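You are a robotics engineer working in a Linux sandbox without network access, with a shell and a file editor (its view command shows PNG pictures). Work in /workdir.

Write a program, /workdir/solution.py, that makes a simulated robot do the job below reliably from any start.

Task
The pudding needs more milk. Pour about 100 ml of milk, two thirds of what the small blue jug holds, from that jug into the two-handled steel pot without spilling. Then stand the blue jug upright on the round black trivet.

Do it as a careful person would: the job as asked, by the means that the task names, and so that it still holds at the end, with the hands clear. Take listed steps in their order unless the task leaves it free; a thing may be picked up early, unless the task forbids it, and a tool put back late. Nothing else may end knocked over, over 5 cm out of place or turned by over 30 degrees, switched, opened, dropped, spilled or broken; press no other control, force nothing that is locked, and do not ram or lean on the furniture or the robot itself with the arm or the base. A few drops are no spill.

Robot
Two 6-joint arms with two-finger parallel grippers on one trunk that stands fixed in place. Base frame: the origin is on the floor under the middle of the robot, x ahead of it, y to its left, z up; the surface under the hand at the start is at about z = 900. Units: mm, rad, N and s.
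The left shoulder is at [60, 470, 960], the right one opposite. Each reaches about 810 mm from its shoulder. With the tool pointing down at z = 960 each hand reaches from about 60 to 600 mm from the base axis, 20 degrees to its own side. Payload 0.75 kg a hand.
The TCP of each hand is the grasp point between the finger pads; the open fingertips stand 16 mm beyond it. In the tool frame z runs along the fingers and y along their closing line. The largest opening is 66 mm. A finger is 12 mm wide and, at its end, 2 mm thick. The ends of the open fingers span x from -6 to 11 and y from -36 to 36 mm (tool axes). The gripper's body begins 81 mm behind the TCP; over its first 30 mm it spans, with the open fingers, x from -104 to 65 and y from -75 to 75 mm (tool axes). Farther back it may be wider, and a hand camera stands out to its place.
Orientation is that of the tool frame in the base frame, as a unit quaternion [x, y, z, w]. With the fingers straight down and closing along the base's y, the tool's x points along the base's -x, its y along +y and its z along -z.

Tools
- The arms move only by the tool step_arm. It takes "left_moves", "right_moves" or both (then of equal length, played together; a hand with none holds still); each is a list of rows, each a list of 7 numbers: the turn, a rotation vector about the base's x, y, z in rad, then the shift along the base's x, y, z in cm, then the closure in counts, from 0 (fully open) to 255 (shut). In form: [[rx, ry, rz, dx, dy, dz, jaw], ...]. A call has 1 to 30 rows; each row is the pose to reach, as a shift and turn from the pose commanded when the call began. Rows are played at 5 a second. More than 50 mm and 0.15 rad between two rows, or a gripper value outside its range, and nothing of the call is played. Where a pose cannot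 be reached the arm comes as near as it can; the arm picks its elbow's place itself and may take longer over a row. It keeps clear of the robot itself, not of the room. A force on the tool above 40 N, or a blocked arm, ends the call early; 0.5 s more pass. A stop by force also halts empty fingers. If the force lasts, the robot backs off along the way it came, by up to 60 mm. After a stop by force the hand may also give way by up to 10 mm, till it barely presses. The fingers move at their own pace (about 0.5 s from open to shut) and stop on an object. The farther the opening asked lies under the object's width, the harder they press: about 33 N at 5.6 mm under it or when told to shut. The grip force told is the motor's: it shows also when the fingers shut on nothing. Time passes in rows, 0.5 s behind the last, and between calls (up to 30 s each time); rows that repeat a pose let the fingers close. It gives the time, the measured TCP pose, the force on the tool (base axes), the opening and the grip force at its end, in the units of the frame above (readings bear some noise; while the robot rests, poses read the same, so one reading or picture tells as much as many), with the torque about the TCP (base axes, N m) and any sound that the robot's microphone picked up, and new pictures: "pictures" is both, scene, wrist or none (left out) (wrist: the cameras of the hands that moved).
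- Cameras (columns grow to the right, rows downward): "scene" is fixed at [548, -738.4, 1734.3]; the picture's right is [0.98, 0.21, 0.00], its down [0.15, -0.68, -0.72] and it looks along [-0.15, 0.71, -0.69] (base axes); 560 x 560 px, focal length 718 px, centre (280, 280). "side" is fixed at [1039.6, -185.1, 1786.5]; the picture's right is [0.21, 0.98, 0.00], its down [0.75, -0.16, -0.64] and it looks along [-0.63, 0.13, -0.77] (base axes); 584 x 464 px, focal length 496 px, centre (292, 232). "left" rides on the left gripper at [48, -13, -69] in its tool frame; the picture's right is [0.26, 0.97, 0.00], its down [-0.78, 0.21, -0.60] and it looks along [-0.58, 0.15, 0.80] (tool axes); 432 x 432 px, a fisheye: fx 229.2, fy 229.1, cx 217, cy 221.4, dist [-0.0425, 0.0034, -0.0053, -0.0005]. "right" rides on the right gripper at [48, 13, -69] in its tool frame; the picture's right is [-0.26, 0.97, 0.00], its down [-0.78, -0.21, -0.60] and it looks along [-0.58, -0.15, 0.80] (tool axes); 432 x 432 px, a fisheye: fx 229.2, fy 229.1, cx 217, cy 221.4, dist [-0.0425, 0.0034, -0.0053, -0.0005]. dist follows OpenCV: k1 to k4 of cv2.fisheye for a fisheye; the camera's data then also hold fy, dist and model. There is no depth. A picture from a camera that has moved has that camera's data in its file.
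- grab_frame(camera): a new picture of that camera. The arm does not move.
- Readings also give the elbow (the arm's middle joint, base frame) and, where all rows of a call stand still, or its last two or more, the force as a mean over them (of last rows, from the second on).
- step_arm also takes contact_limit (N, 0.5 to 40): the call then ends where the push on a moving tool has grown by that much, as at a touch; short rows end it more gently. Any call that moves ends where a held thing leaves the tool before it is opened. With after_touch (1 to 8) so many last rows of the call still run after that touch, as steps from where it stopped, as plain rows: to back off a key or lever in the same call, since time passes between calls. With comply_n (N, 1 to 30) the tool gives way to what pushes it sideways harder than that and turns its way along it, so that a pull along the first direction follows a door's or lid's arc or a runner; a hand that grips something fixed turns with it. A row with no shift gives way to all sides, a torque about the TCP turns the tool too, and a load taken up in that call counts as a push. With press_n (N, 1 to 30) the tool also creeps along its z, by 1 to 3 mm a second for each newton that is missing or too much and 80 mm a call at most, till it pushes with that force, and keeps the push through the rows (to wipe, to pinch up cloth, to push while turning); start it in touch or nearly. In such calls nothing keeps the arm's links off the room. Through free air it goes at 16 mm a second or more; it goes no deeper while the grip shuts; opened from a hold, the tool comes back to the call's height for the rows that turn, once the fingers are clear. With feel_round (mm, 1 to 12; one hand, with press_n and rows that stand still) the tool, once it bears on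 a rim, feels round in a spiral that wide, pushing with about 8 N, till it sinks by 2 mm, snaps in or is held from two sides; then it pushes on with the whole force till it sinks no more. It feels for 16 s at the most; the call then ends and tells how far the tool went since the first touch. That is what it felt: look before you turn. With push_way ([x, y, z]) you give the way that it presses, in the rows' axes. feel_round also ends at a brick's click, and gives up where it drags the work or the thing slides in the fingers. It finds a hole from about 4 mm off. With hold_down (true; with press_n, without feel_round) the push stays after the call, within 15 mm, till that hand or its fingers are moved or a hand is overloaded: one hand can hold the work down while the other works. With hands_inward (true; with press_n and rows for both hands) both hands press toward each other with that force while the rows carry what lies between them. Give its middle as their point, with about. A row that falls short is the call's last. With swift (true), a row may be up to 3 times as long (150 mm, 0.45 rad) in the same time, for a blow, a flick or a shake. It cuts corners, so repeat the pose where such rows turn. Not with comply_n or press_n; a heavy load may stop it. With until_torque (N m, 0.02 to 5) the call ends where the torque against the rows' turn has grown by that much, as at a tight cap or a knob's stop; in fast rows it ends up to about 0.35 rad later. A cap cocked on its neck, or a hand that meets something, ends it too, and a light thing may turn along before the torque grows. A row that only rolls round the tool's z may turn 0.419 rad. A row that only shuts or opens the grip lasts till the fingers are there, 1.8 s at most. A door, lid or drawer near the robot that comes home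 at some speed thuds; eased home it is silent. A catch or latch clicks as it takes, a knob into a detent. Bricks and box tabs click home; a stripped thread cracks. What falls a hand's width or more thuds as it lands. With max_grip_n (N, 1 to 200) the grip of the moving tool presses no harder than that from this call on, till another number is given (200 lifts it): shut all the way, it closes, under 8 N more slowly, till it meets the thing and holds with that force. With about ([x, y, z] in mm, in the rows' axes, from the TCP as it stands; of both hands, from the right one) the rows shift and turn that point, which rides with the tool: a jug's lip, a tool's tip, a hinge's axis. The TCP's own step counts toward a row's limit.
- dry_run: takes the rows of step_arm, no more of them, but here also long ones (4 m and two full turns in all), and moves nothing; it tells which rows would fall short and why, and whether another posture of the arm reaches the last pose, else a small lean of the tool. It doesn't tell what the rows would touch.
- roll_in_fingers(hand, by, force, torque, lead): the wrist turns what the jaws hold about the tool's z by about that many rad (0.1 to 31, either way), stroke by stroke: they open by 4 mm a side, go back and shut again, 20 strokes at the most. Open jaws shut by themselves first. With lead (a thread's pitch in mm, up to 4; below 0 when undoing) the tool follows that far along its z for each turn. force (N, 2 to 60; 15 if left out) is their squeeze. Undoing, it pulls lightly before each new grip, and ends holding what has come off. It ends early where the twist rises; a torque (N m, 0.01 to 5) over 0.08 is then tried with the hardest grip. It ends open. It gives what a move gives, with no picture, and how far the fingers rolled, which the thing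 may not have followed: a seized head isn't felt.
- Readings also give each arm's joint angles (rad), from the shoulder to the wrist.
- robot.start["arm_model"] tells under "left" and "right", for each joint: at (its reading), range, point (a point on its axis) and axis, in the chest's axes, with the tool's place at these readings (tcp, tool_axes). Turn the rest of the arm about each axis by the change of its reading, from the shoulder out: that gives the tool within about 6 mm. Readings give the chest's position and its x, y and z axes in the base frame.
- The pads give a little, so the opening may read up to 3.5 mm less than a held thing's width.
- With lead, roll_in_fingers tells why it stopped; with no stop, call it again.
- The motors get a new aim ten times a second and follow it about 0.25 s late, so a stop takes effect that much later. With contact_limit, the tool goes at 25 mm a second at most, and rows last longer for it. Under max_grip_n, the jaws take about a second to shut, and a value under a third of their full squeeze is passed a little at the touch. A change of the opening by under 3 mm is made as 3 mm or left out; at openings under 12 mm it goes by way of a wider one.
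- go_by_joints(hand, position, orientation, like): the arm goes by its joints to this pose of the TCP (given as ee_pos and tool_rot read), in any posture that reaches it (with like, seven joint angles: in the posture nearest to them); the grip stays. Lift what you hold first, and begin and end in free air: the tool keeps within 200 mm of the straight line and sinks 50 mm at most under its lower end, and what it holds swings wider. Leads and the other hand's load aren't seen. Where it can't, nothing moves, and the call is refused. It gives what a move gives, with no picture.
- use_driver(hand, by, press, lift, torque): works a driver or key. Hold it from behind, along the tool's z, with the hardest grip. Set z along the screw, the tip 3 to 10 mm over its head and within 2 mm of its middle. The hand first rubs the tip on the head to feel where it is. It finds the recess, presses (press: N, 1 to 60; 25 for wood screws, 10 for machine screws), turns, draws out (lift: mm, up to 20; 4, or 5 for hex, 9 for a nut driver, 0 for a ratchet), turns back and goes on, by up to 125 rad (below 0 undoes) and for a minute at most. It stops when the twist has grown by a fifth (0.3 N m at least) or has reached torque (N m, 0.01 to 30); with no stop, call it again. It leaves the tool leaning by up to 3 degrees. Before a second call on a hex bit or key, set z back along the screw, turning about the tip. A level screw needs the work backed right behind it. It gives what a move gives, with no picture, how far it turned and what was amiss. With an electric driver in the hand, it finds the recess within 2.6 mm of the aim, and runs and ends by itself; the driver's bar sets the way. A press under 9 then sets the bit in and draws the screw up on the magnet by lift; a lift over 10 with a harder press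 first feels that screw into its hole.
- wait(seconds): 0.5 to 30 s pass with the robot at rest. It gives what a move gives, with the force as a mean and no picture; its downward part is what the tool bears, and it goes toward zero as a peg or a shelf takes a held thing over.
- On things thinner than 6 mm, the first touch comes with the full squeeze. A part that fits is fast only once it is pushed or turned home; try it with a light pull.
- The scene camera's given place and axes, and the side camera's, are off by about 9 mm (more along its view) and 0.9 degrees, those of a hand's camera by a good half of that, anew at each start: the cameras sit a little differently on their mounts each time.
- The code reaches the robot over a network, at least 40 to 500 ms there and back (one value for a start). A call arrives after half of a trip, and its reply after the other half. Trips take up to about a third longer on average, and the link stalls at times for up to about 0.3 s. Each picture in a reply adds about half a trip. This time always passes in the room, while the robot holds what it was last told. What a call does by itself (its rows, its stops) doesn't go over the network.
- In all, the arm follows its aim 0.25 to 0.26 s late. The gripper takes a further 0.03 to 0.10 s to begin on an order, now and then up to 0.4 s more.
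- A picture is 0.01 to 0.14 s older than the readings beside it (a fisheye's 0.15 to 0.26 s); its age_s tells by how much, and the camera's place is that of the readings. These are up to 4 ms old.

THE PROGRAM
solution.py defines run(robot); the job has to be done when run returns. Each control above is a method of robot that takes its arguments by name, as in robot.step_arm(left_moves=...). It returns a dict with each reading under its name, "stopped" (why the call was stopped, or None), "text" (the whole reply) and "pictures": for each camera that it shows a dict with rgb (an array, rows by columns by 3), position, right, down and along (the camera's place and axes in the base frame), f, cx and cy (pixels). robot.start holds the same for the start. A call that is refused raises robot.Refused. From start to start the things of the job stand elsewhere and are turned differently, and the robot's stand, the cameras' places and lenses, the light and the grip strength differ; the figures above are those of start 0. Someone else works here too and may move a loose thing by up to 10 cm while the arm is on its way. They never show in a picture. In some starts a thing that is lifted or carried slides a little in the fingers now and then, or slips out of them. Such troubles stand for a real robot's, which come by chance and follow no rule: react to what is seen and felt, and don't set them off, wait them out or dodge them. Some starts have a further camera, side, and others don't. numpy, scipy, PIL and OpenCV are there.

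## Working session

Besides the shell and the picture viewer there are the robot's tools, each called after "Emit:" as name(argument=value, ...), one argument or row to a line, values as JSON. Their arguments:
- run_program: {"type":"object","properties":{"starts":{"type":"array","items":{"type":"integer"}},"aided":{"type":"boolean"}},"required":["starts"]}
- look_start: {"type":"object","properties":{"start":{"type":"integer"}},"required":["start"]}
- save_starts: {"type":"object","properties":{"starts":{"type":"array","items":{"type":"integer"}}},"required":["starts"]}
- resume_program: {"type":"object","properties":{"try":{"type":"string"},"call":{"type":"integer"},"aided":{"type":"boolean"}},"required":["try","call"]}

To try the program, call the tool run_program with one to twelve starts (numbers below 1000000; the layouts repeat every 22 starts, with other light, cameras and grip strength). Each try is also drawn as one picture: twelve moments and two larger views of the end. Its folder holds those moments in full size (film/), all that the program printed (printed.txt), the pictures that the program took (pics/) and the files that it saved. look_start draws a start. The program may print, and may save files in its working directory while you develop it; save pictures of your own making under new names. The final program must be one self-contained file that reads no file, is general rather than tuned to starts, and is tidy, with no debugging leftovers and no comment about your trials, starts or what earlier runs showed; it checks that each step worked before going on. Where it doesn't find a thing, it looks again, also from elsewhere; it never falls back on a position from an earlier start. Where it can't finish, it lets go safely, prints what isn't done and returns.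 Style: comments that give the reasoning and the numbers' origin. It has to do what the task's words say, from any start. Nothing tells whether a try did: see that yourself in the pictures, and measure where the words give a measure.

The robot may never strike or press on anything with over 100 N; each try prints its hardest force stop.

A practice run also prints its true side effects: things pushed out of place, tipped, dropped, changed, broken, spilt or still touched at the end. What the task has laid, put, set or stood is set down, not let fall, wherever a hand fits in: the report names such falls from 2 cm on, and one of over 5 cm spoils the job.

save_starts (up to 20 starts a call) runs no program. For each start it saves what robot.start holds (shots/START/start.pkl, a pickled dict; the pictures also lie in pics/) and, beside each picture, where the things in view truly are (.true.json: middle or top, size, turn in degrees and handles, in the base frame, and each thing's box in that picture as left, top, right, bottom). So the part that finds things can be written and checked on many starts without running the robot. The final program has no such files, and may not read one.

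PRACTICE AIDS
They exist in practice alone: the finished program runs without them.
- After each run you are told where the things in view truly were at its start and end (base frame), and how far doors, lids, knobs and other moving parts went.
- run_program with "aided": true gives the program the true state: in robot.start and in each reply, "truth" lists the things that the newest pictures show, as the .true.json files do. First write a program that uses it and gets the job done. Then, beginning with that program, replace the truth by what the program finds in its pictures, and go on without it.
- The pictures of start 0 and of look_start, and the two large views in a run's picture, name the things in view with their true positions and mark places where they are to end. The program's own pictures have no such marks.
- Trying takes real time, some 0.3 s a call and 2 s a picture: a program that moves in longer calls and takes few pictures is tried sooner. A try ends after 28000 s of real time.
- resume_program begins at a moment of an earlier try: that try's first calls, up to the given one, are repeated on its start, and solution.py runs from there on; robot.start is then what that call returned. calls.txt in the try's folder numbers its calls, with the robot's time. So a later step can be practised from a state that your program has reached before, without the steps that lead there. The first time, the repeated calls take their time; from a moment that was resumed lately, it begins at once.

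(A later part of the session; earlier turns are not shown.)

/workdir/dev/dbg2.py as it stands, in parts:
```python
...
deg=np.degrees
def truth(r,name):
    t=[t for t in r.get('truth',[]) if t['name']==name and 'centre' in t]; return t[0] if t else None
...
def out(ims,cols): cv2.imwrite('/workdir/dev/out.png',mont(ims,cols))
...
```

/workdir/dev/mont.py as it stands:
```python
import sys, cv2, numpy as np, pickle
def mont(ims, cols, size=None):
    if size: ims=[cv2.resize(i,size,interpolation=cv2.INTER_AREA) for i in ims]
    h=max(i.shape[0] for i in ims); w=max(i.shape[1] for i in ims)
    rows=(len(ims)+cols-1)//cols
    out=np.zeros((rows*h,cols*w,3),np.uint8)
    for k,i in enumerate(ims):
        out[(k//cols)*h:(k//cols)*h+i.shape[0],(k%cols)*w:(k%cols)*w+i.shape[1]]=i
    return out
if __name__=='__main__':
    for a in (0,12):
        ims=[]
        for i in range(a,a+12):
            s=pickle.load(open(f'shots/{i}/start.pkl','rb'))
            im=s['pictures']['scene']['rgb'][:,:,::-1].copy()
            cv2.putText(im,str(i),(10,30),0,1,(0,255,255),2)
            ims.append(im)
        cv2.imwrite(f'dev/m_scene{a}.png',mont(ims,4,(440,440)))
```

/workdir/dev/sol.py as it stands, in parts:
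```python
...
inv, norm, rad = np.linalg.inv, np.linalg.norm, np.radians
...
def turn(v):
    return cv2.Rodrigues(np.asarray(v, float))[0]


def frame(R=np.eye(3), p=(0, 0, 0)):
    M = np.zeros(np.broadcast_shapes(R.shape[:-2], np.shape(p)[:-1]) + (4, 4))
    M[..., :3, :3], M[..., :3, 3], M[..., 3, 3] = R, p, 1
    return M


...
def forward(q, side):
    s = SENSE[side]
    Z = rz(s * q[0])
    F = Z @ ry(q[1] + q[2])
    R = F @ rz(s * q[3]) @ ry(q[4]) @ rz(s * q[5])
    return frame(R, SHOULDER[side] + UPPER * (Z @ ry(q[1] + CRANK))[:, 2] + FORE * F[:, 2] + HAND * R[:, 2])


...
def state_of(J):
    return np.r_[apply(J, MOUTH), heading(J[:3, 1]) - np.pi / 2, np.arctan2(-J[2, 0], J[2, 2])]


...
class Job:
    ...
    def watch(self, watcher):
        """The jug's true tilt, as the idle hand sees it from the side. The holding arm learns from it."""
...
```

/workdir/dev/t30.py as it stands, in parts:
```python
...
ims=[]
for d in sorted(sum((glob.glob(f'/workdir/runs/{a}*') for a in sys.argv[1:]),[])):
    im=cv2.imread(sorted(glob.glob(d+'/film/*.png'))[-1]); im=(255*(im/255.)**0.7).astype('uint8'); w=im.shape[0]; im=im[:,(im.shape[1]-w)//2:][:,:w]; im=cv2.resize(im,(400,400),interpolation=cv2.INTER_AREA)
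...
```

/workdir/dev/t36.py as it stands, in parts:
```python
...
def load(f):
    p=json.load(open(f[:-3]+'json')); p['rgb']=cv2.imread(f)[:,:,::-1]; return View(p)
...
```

View /workdir/dev/end041.png

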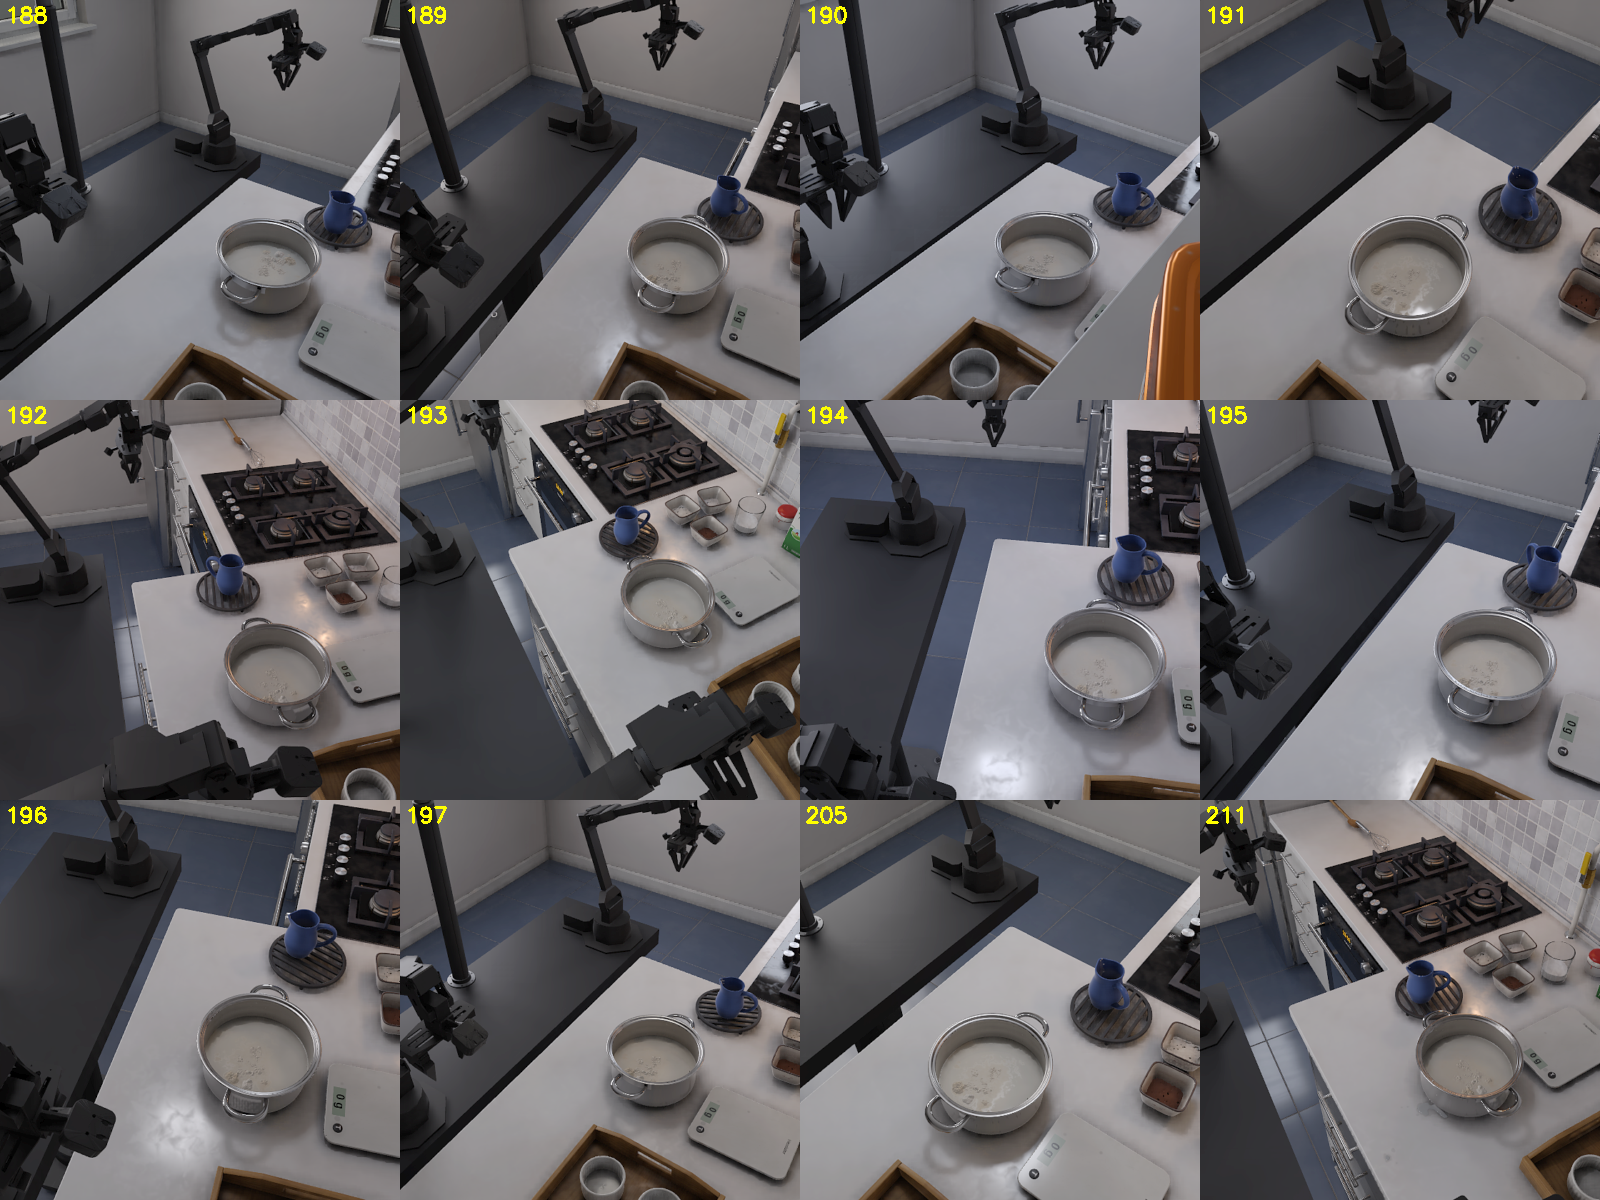

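View /workdir/dev/milk041.png

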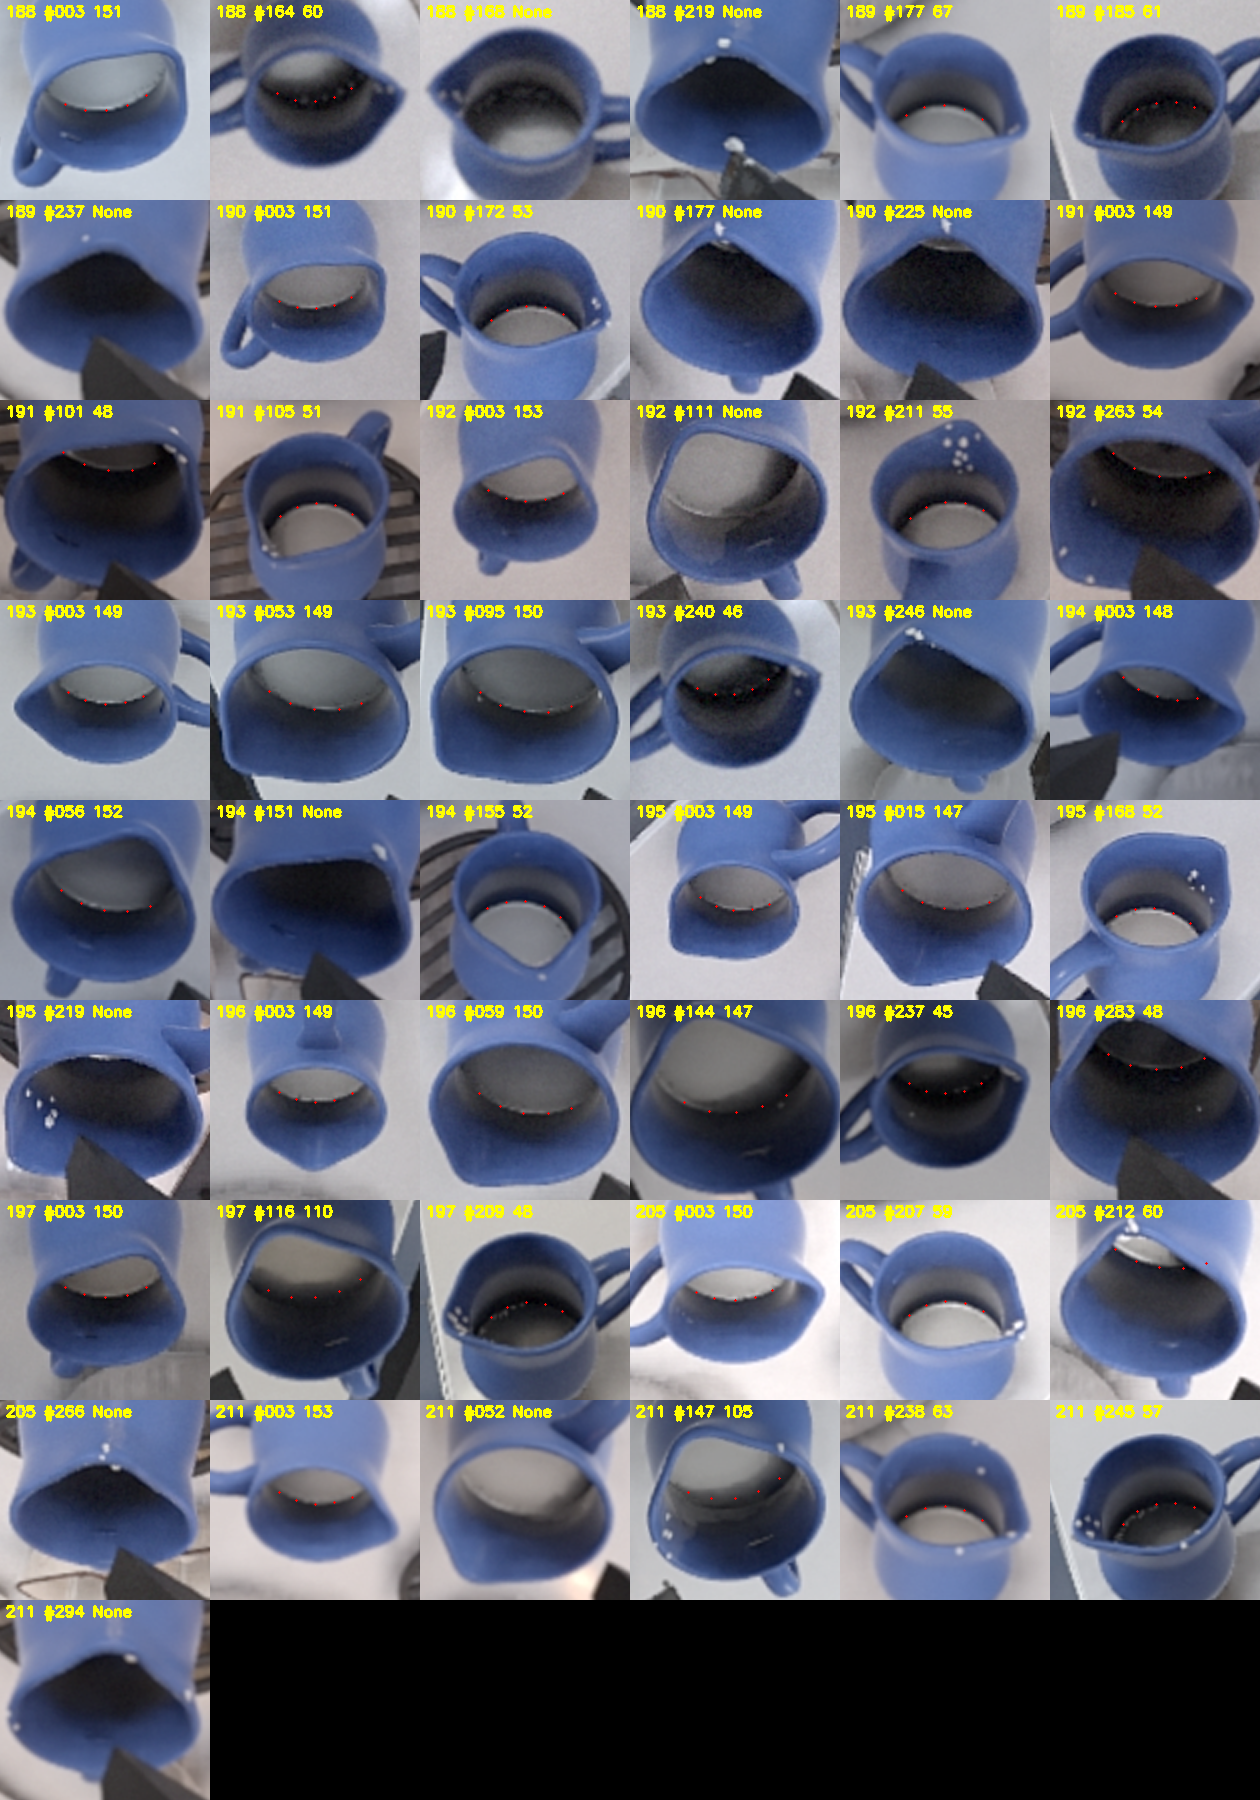

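```bash
cd /workdir/runs/041_start211 && ls film | head -20; ls pics | grep -v json | tr '\n' ' ' | cut -c1-3000; echo; cat printed.txt; cat ../../dev/t41.py
```

```text
00_0s.png
01_33s.png
02_70s.png
03_88s.png
04_124s.png
05_173s.png
06_220s.png
07_294s.png
08_332s.png
09_369s.png
10_384s.png
11_407s.png
000_left.png 000_right.png 000_scene.png 000_side.png 001_scene.png 003_left.png 004_scene.png 005_side.png 009_right.png 013_left.png 017_left.png 020_left.png 023_left.png 025_left.png 029_left.png 030_scene.png 034_left.png 044_left.png 048_left.png 049_scene.png 050_side.png 052_left.png 055_left.png 057_left.png 063_left.png 065_left.png 069_left.png 070_scene.png 073_left.png 074_scene.png 078_left.png 079_scene.png 095_left.png 099_left.png 100_scene.png 101_side.png 106_right.png 111_right.png 114_right.png 120_right.png 122_right.png 126_right.png 127_scene.png 129_right.png 139_right.png 143_right.png 144_scene.png 145_side.png 147_right.png 149_right.png 151_right.png 155_right.png 157_right.png 161_right.png 162_scene.png 164_right.png 165_scene.png 167_right.png 168_scene.png 171_right.png 172_scene.png 175_scene.png 176_side.png 181_left.png 183_left.png 185_left.png 188_left.png 190_left.png 192_left.png 194_left.png 204_right.png 205_scene.png 207_right.png 208_scene.png 211_right.png 212_scene.png 214_right.png 215_scene.png 217_right.png 218_scene.png 227_right.png 230_right.png 238_left.png 245_right.png 246_scene.png 247_side.png 252_left.png 257_left.png 260_left.png 262_left.png 264_left.png 267_left.png 268_scene.png 270_left.png 271_scene.png 273_left.png 274_scene.png 276_left.png 277_scene.png 279_left.png 280_scene.png 281_scene.png 291_left.png 294_left.png 295_scene.png 296_side.png 298_scene.png 299_side.png 

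The jug has slid in the fingers and needs a new grip.
The jug has slid in the fingers and needs a new grip.
Done: about 97 of 100 ml are poured.
Done: the jug stands upright on the trivet.
from dbg2 import *
fs=sorted(glob.glob(f'/workdir/runs/{sys.argv[1]}/pics/*_scene.png'))
print(len(fs)); ims=[]
for f in fs[:28]:
    im=cv2.imread(f); im=(255*(im/255.)**0.7).astype('uint8'); im=cv2.resize(im,(260,260),interpolation=cv2.INTER_AREA); cv2.putText(im,f.split('/')[-1][:3],(5,22),0,0.7,(0,255,255),2); ims.append(im)
out(ims,7)
```

View /workdir/runs/041_start211/film.png

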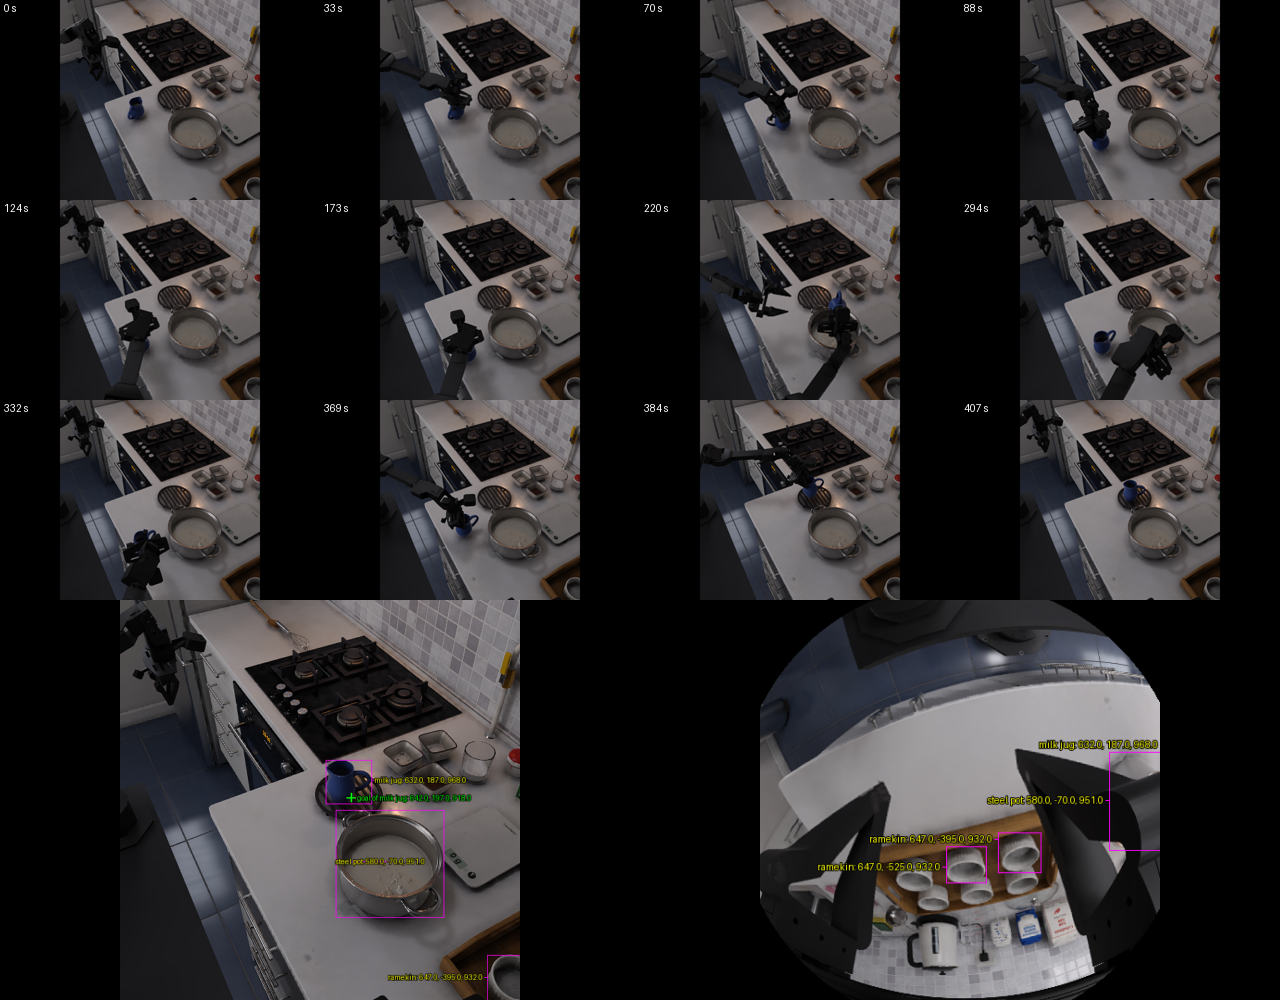

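```bash
cd /workdir/dev && python - <<'EOF'
from dbg2 import *
d='/workdir/runs/041_start211/pics/'; ims=[]
for n in ['120_right','122_right','126_right','129_right','139_right','143_right','147_right','101_side','145_side','299_side','000_scene','298_scene']:
    im=cv2.imread(d+n+'.png'); im=(255*(im/255.)**0.8).astype('uint8'); im=cv2.resize(im,(480,480),interpolation=cv2.INTER_CUBIC); cv2.putText(im,n,(5,22),0,0.7,(0,255,255),2); ims.append(im)
out(ims,4)
EOF
sed -n '108,132p' /workdir/runs/041_start211/calls.txt | cut -c1-160
```

```text
108 142.8 s step_arm
109 142.9 s grab_frame
110 144.3 s step_arm
111 145.4 s step_arm
112 146.4 s step_arm
113 147.4 s step_arm
114 148.4 s step_arm
115 149.5 s step_arm
116 150.5 s step_arm
117 152.5 s step_arm
118 152.6 s grab_frame
119 154.2 s step_arm
120 155.7 s step_arm
121 155.8 s grab_frame
122 156.0 s grab_frame
123 157.1 s grab_frame
124 158.7 s step_arm
125 158.8 s grab_frame
126 161.4 s step_arm
127 161.5 s grab_frame
128 163.4 s step_arm
129 163.6 s grab_frame
130 165.3 s step_arm
131 166.3 s step_arm
132 166.4 s grab_frame
```

View /workdir/dev/out.png

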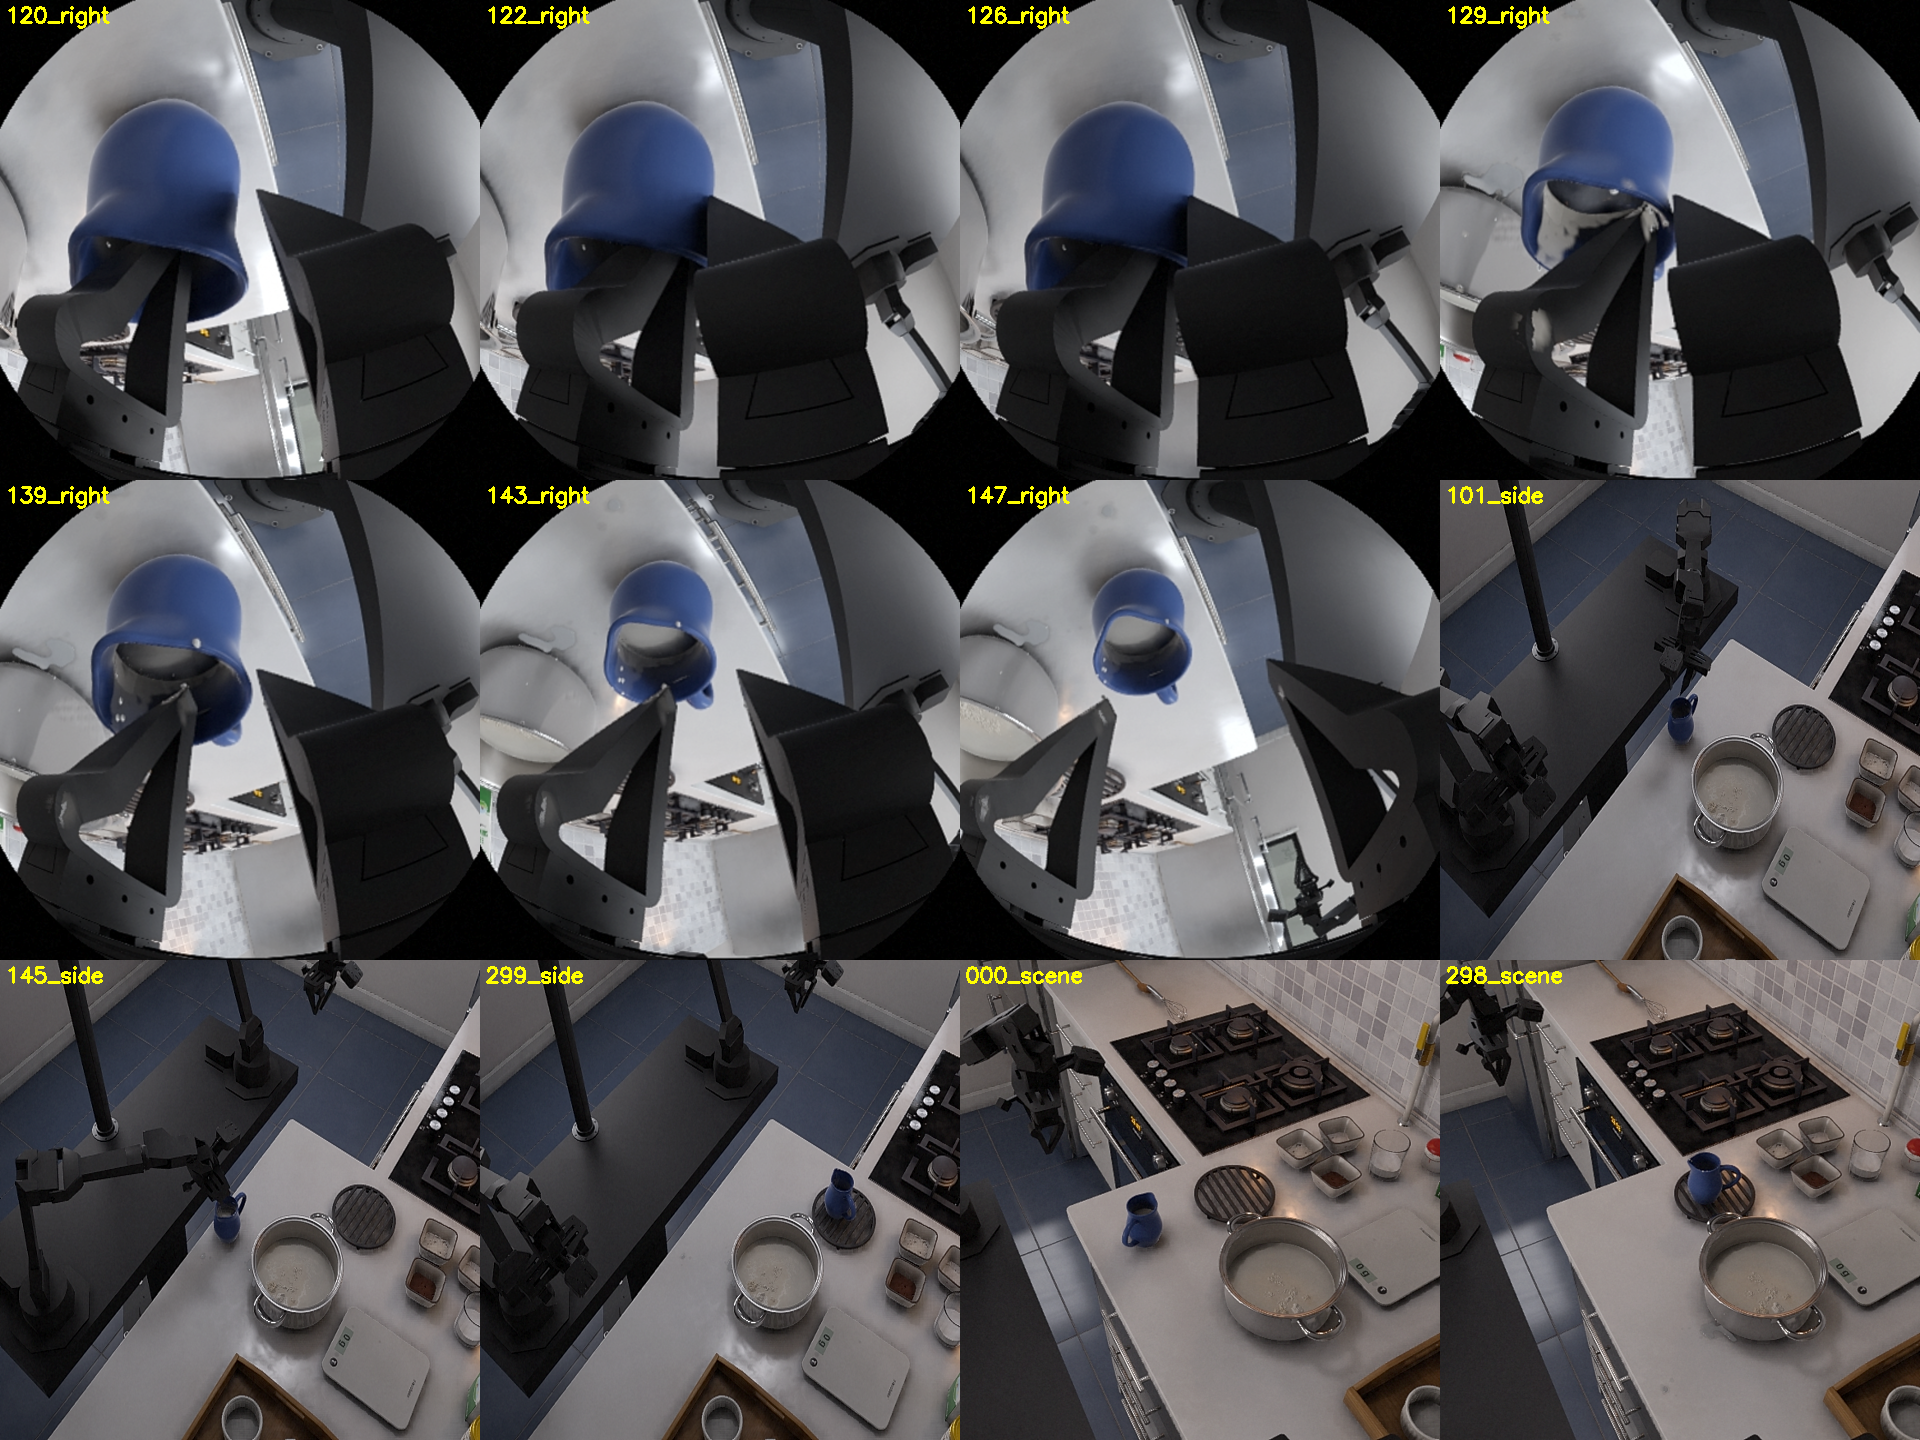

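```bash
cd /workdir/dev && cat > t52.py <<'EOF'
# first against last picture of the scene camera: what has changed on the counter
from dbg2 import *
ims=[]
for d in sorted(sum((glob.glob(f'/workdir/runs/{a}*') for a in sys.argv[1:]),[])):
    fs=sorted(glob.glob(d+'/pics/*_scene.png')); a,b=(np.log(cv2.GaussianBlur(cv2.imread(f).astype('float32').mean(2),(0,0),1)+10) for f in (fs[0],fs[-1]))
    e=b-a; e-=cv2.medianBlur(np.uint8(np.clip(128+200*e,0,255)),21)/200.-128/200.
    im=cv2.cvtColor(np.uint8(np.clip(128+900*e,0,255)),cv2.COLOR_GRAY2BGR); im=cv2.resize(im,(330,330),interpolation=cv2.INTER_AREA)
    n=open(d+'/printed.txt').read().count('slid'); cv2.putText(im,f"{d.split('start')[-1]} s{n}",(5,22),0,0.7,(0,255,255),2); ims.append(im)
out(ims,6)
EOF
python t52.py 040 041; grep -h " watch " /workdir/runs/*/log.txt | grep true | head -5; grep -l " watch .*true" /workdir/runs/*/log.txt
```

```text
84 147s watch 0.738 deg 42.3 lip [-44. -43.  85.] askew [-6.59 -6.69 -5.73] [-1.31  3.65  5.87] mid [ 567.  -50. 1087.] yaw 74 tilt 42.8 | true [562.0, -42.0, 1091.0] yaw 74.0 tilt 42 F24
86 152s watch 0.877 deg 50.3 lip [ -9. -13.  77.] askew [-6.2  -7.39 -4.96] [-3.96  7.05 10.43] mid [ 609.  -24. 1089.] yaw 61 tilt 50.3 | true [600.0, -13.0, 1096.0] yaw 61.0 tilt 48 F26
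88 155s watch 0.952 deg 54.5 lip [-12.  -4.  63.] askew [-6.48 -4.96 -4.77] [-0.4   3.28  6.3 ] mid [ 605.  -17. 1080.] yaw 60 tilt 54.5 | true [599.0, -8.0, 1085.0] yaw 61.0 tilt 54 F28
90 159s watch 1.115 deg 63.9 lip [-16.  -6.  66.] askew [-9.45 -4.28 -3.92] [2.45 1.05 4.39] mid [ 597.  -20. 1095.] yaw 67 tilt 63.9 | true [594.0, -14.0, 1096.0] yaw 65.0 tilt 65 F25
92 162s watch 1.264 deg 72.4 lip [-11. -11.  66.] askew [-7.32 -4.77 -3.27] [0.49 1.2  9.02] mid [ 603.  -31. 1105.] yaw 56 tilt 72.4 | true [597.0, -23.0, 1108.0] yaw 59.0 tilt 72 F6
/workdir/runs/013_start0/log.txt
/workdir/runs/013_start5/log.txt
/workdir/runs/015_start0/log.txt
/workdir/runs/015_start2/log.txt
/workdir/runs/015_start5/log.txt
/workdir/runs/015_start7/log.txt
/workdir/runs/016_start13/log.txt
/workdir/runs/016_start18/log.txt
/workdir/runs/016_start7/log.txt
/workdir/runs/017_start29/log.txt
/workdir/runs/017_start35/log.txt
/workdir/runs/017_start40/log.txt
/workdir/runs/017_start6/log.txt
/workdir/runs/018_start29/log.txt
/workdir/runs/018_start57/log.txt
/workdir/runs/018_start62/log.txt
/workdir/runs/018_start9/log.txt
/workdir/runs/020_start10/log.txt
/workdir/runs/020_start12/log.txt
/workdir/runs/020_start15/log.txt
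/workdir/runs/020_start17/log.txt
/workdir/runs/020_start19/log.txt
/workdir/runs/020_start20/log.txt
/workdir/runs/021_start14/log.txt
/workdir/runs/021_start16/log.txt
/workdir/runs/021_start21/log.txt
/workdir/runs/021_start32/log.txt
/workdir/runs/022_start2/log.txt
/workdir/runs/022_start23/log.txt
/workdir/runs/022_start32/log.txt
/workdir/runs/022_start33/log.txt
/workdir/runs/022_start36/log.txt
/workdir/runs/022_start59/log.txt
/workdir/runs/023_start3/log.txt
/workdir/runs/023_start30/log.txt
/workdir/runs/023_start33/log.txt
/workdir/runs/023_start51/log.txt
/workdir/runs/027_start123/log.txt
/workdir/runs/027_start124/log.txt
/workdir/runs/027_start128/log.txt
/workdir/runs/027_start132/log.txt
/workdir/runs/027_start137/log.txt
/workdir/runs/027_start22/log.txt
```

View /workdir/dev/out.png

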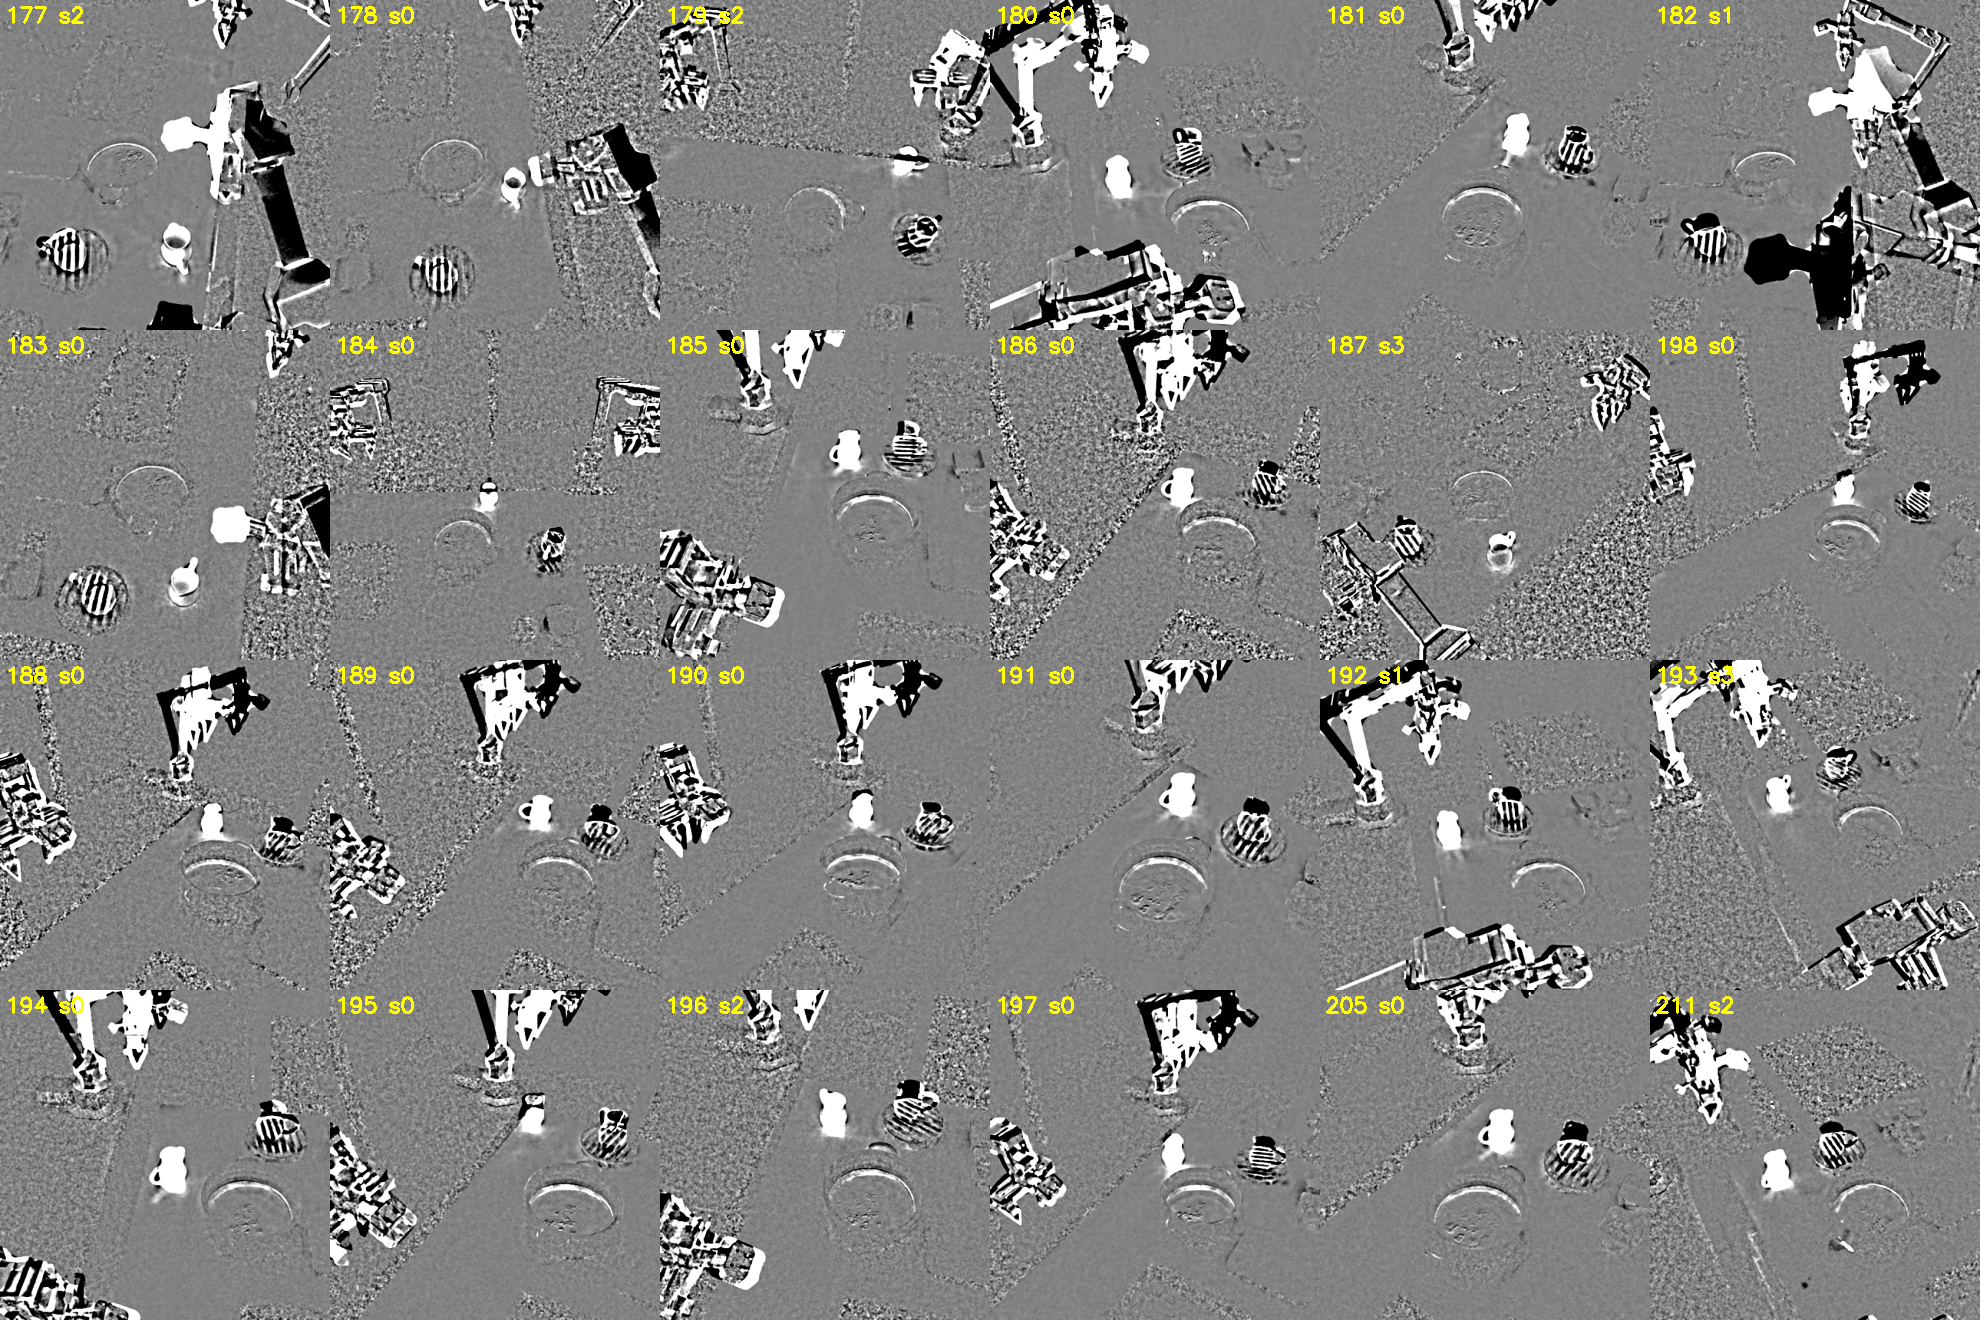

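```bash
cd /workdir/dev && cat > t53.py <<'EOF'
# collects the watcher's frames of aided runs with the true tilt
from dbg2 import *
import re, os
num=lambda s: np.array(re.findall(r'-?\d+\.?\d*',s),float)
pose=lambda n: frame(Rotation.from_rotvec(rad(n[3:6])).as_matrix(),n[:3])
data=[]
for f in sorted(glob.glob('/workdir/runs/*/log.txt')):
    run=f.split('/')[-2]
    if int(run[:3])<17: continue
    log=open(f).read().split('\n')
    if not any(' watch ' in l and 'true' in l for l in log): continue
    try: L=pickle.load(open(f'/workdir/runs/{run}/log.pkl','rb'))
    except Exception as e: print(run,e); continue
    grasp=None; n=0
    for k,l in enumerate(log):
        if ' check_hold ' in l and 'grasp' in l: grasp=pose(num(l.split('grasp')[1]))
        if ' watch ' in l and '| true' in l:
            i=int(l.split()[0]); same=[x for x in log if x.startswith(f'{i} ')]
            kind,a,r=L[i]
            if 'view' not in r: continue
            t=truth(r,'milk jug')
            if t is None: continue
            fit=num([x for x in same if ' fit_jug ' in x][-1].split('fit_jug')[1]); pl=num([x for x in same if ' plumb ' in x][-1].split('plumb')[1])
            side='left' if a['camera']=='right' else 'right'
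            rr=[x[2] for x in L[:i+1] if side+'_joint angles' in x[2]][-1]
            held=forward(np.delete(rr[side+'_joint angles'],2),side)@inv(grasp)
            data.append(dict(run=run,i=i,pic=r['pictures'][a['camera']],view=r['view'],J=pose(fit),share=fit[6],R=turn(rad(pl)),grasp=grasp,held=held,side=side,tilt=t.get('tilt'),yaw=t['yaw'],centre=t['centre'],old=num(l.split('deg')[1])[0])); n+=1
    print(run,n,flush=True)
pickle.dump(data,open('watch.pkl','wb'))
EOF
python t53.py | tr '\n' ' '; python - <<'EOF'
import sys; sys.path.insert(0,'/workdir/dev')
from dbg2 import *
D=pickle.load(open('/workdir/dev/watch.pkl','rb')); print(len(D))
for lo,hi in ((30,60),(60,68),(68,80)):
    S=[d for d in D if lo<=d['tilt']<hi]; e=np.array([d['old']-d['tilt'] for d in S]); print(lo,len(S),e.mean().round(2),e.std().round(2),np.sort(e)[[0,1,2,-3,-2,-1]])
for d in D:
    if d['tilt']>66 and abs(d['old']-d['tilt'])>1.5: print(d['run'],d['i'],d['old'],d['tilt'],d['yaw'],deg(state_of(frame(d['R'])@d['J'])[3]).round(),d['share'])
EOF
```

```text
017_start29 7 017_start35 7 017_start40 7 017_start6 7 018_start29 7 018_start57 7 018_start62 7 018_start9 6 020_start10 7 020_start12 11 020_start15 7 020_start17 9 020_start19 7 020_start20 7 021_start14 8 021_start16 8 021_start21 7 021_start32 8 022_start2 7 022_start23 13 022_start32 20 022_start33 7 022_start36 7 022_start59 13 023_start3 7 023_start30 8 023_start33 7 023_start51 7 027_start123 8 027_start124 7 027_start128 8 027_start132 7 027_start137 7 027_start22 7 274
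30 108 0.22 0.69 [-2.6 -2.2 -0.9  1.8  1.8  2. ]
60 54 0.4 0.88 [-3.2 -1.  -1.   1.7  2.2  2.5]
68 112 0.36 0.74 [-3.2 -1.2 -0.7  1.7  2.   2.3]
018_start29 134 73.6 72 59.0 -122.0 0.806
018_start57 125 70.0 68 68.0 -117.0 0.828
018_start57 129 72.3 70 65.0 -118.0 0.825
020_start12 96 65.8 69 78.0 -115.0 0.949
020_start17 145 69.6 68 67.0 -115.0 0.917
023_start51 182 71.7 70 61.0 -119.0 0.816
```

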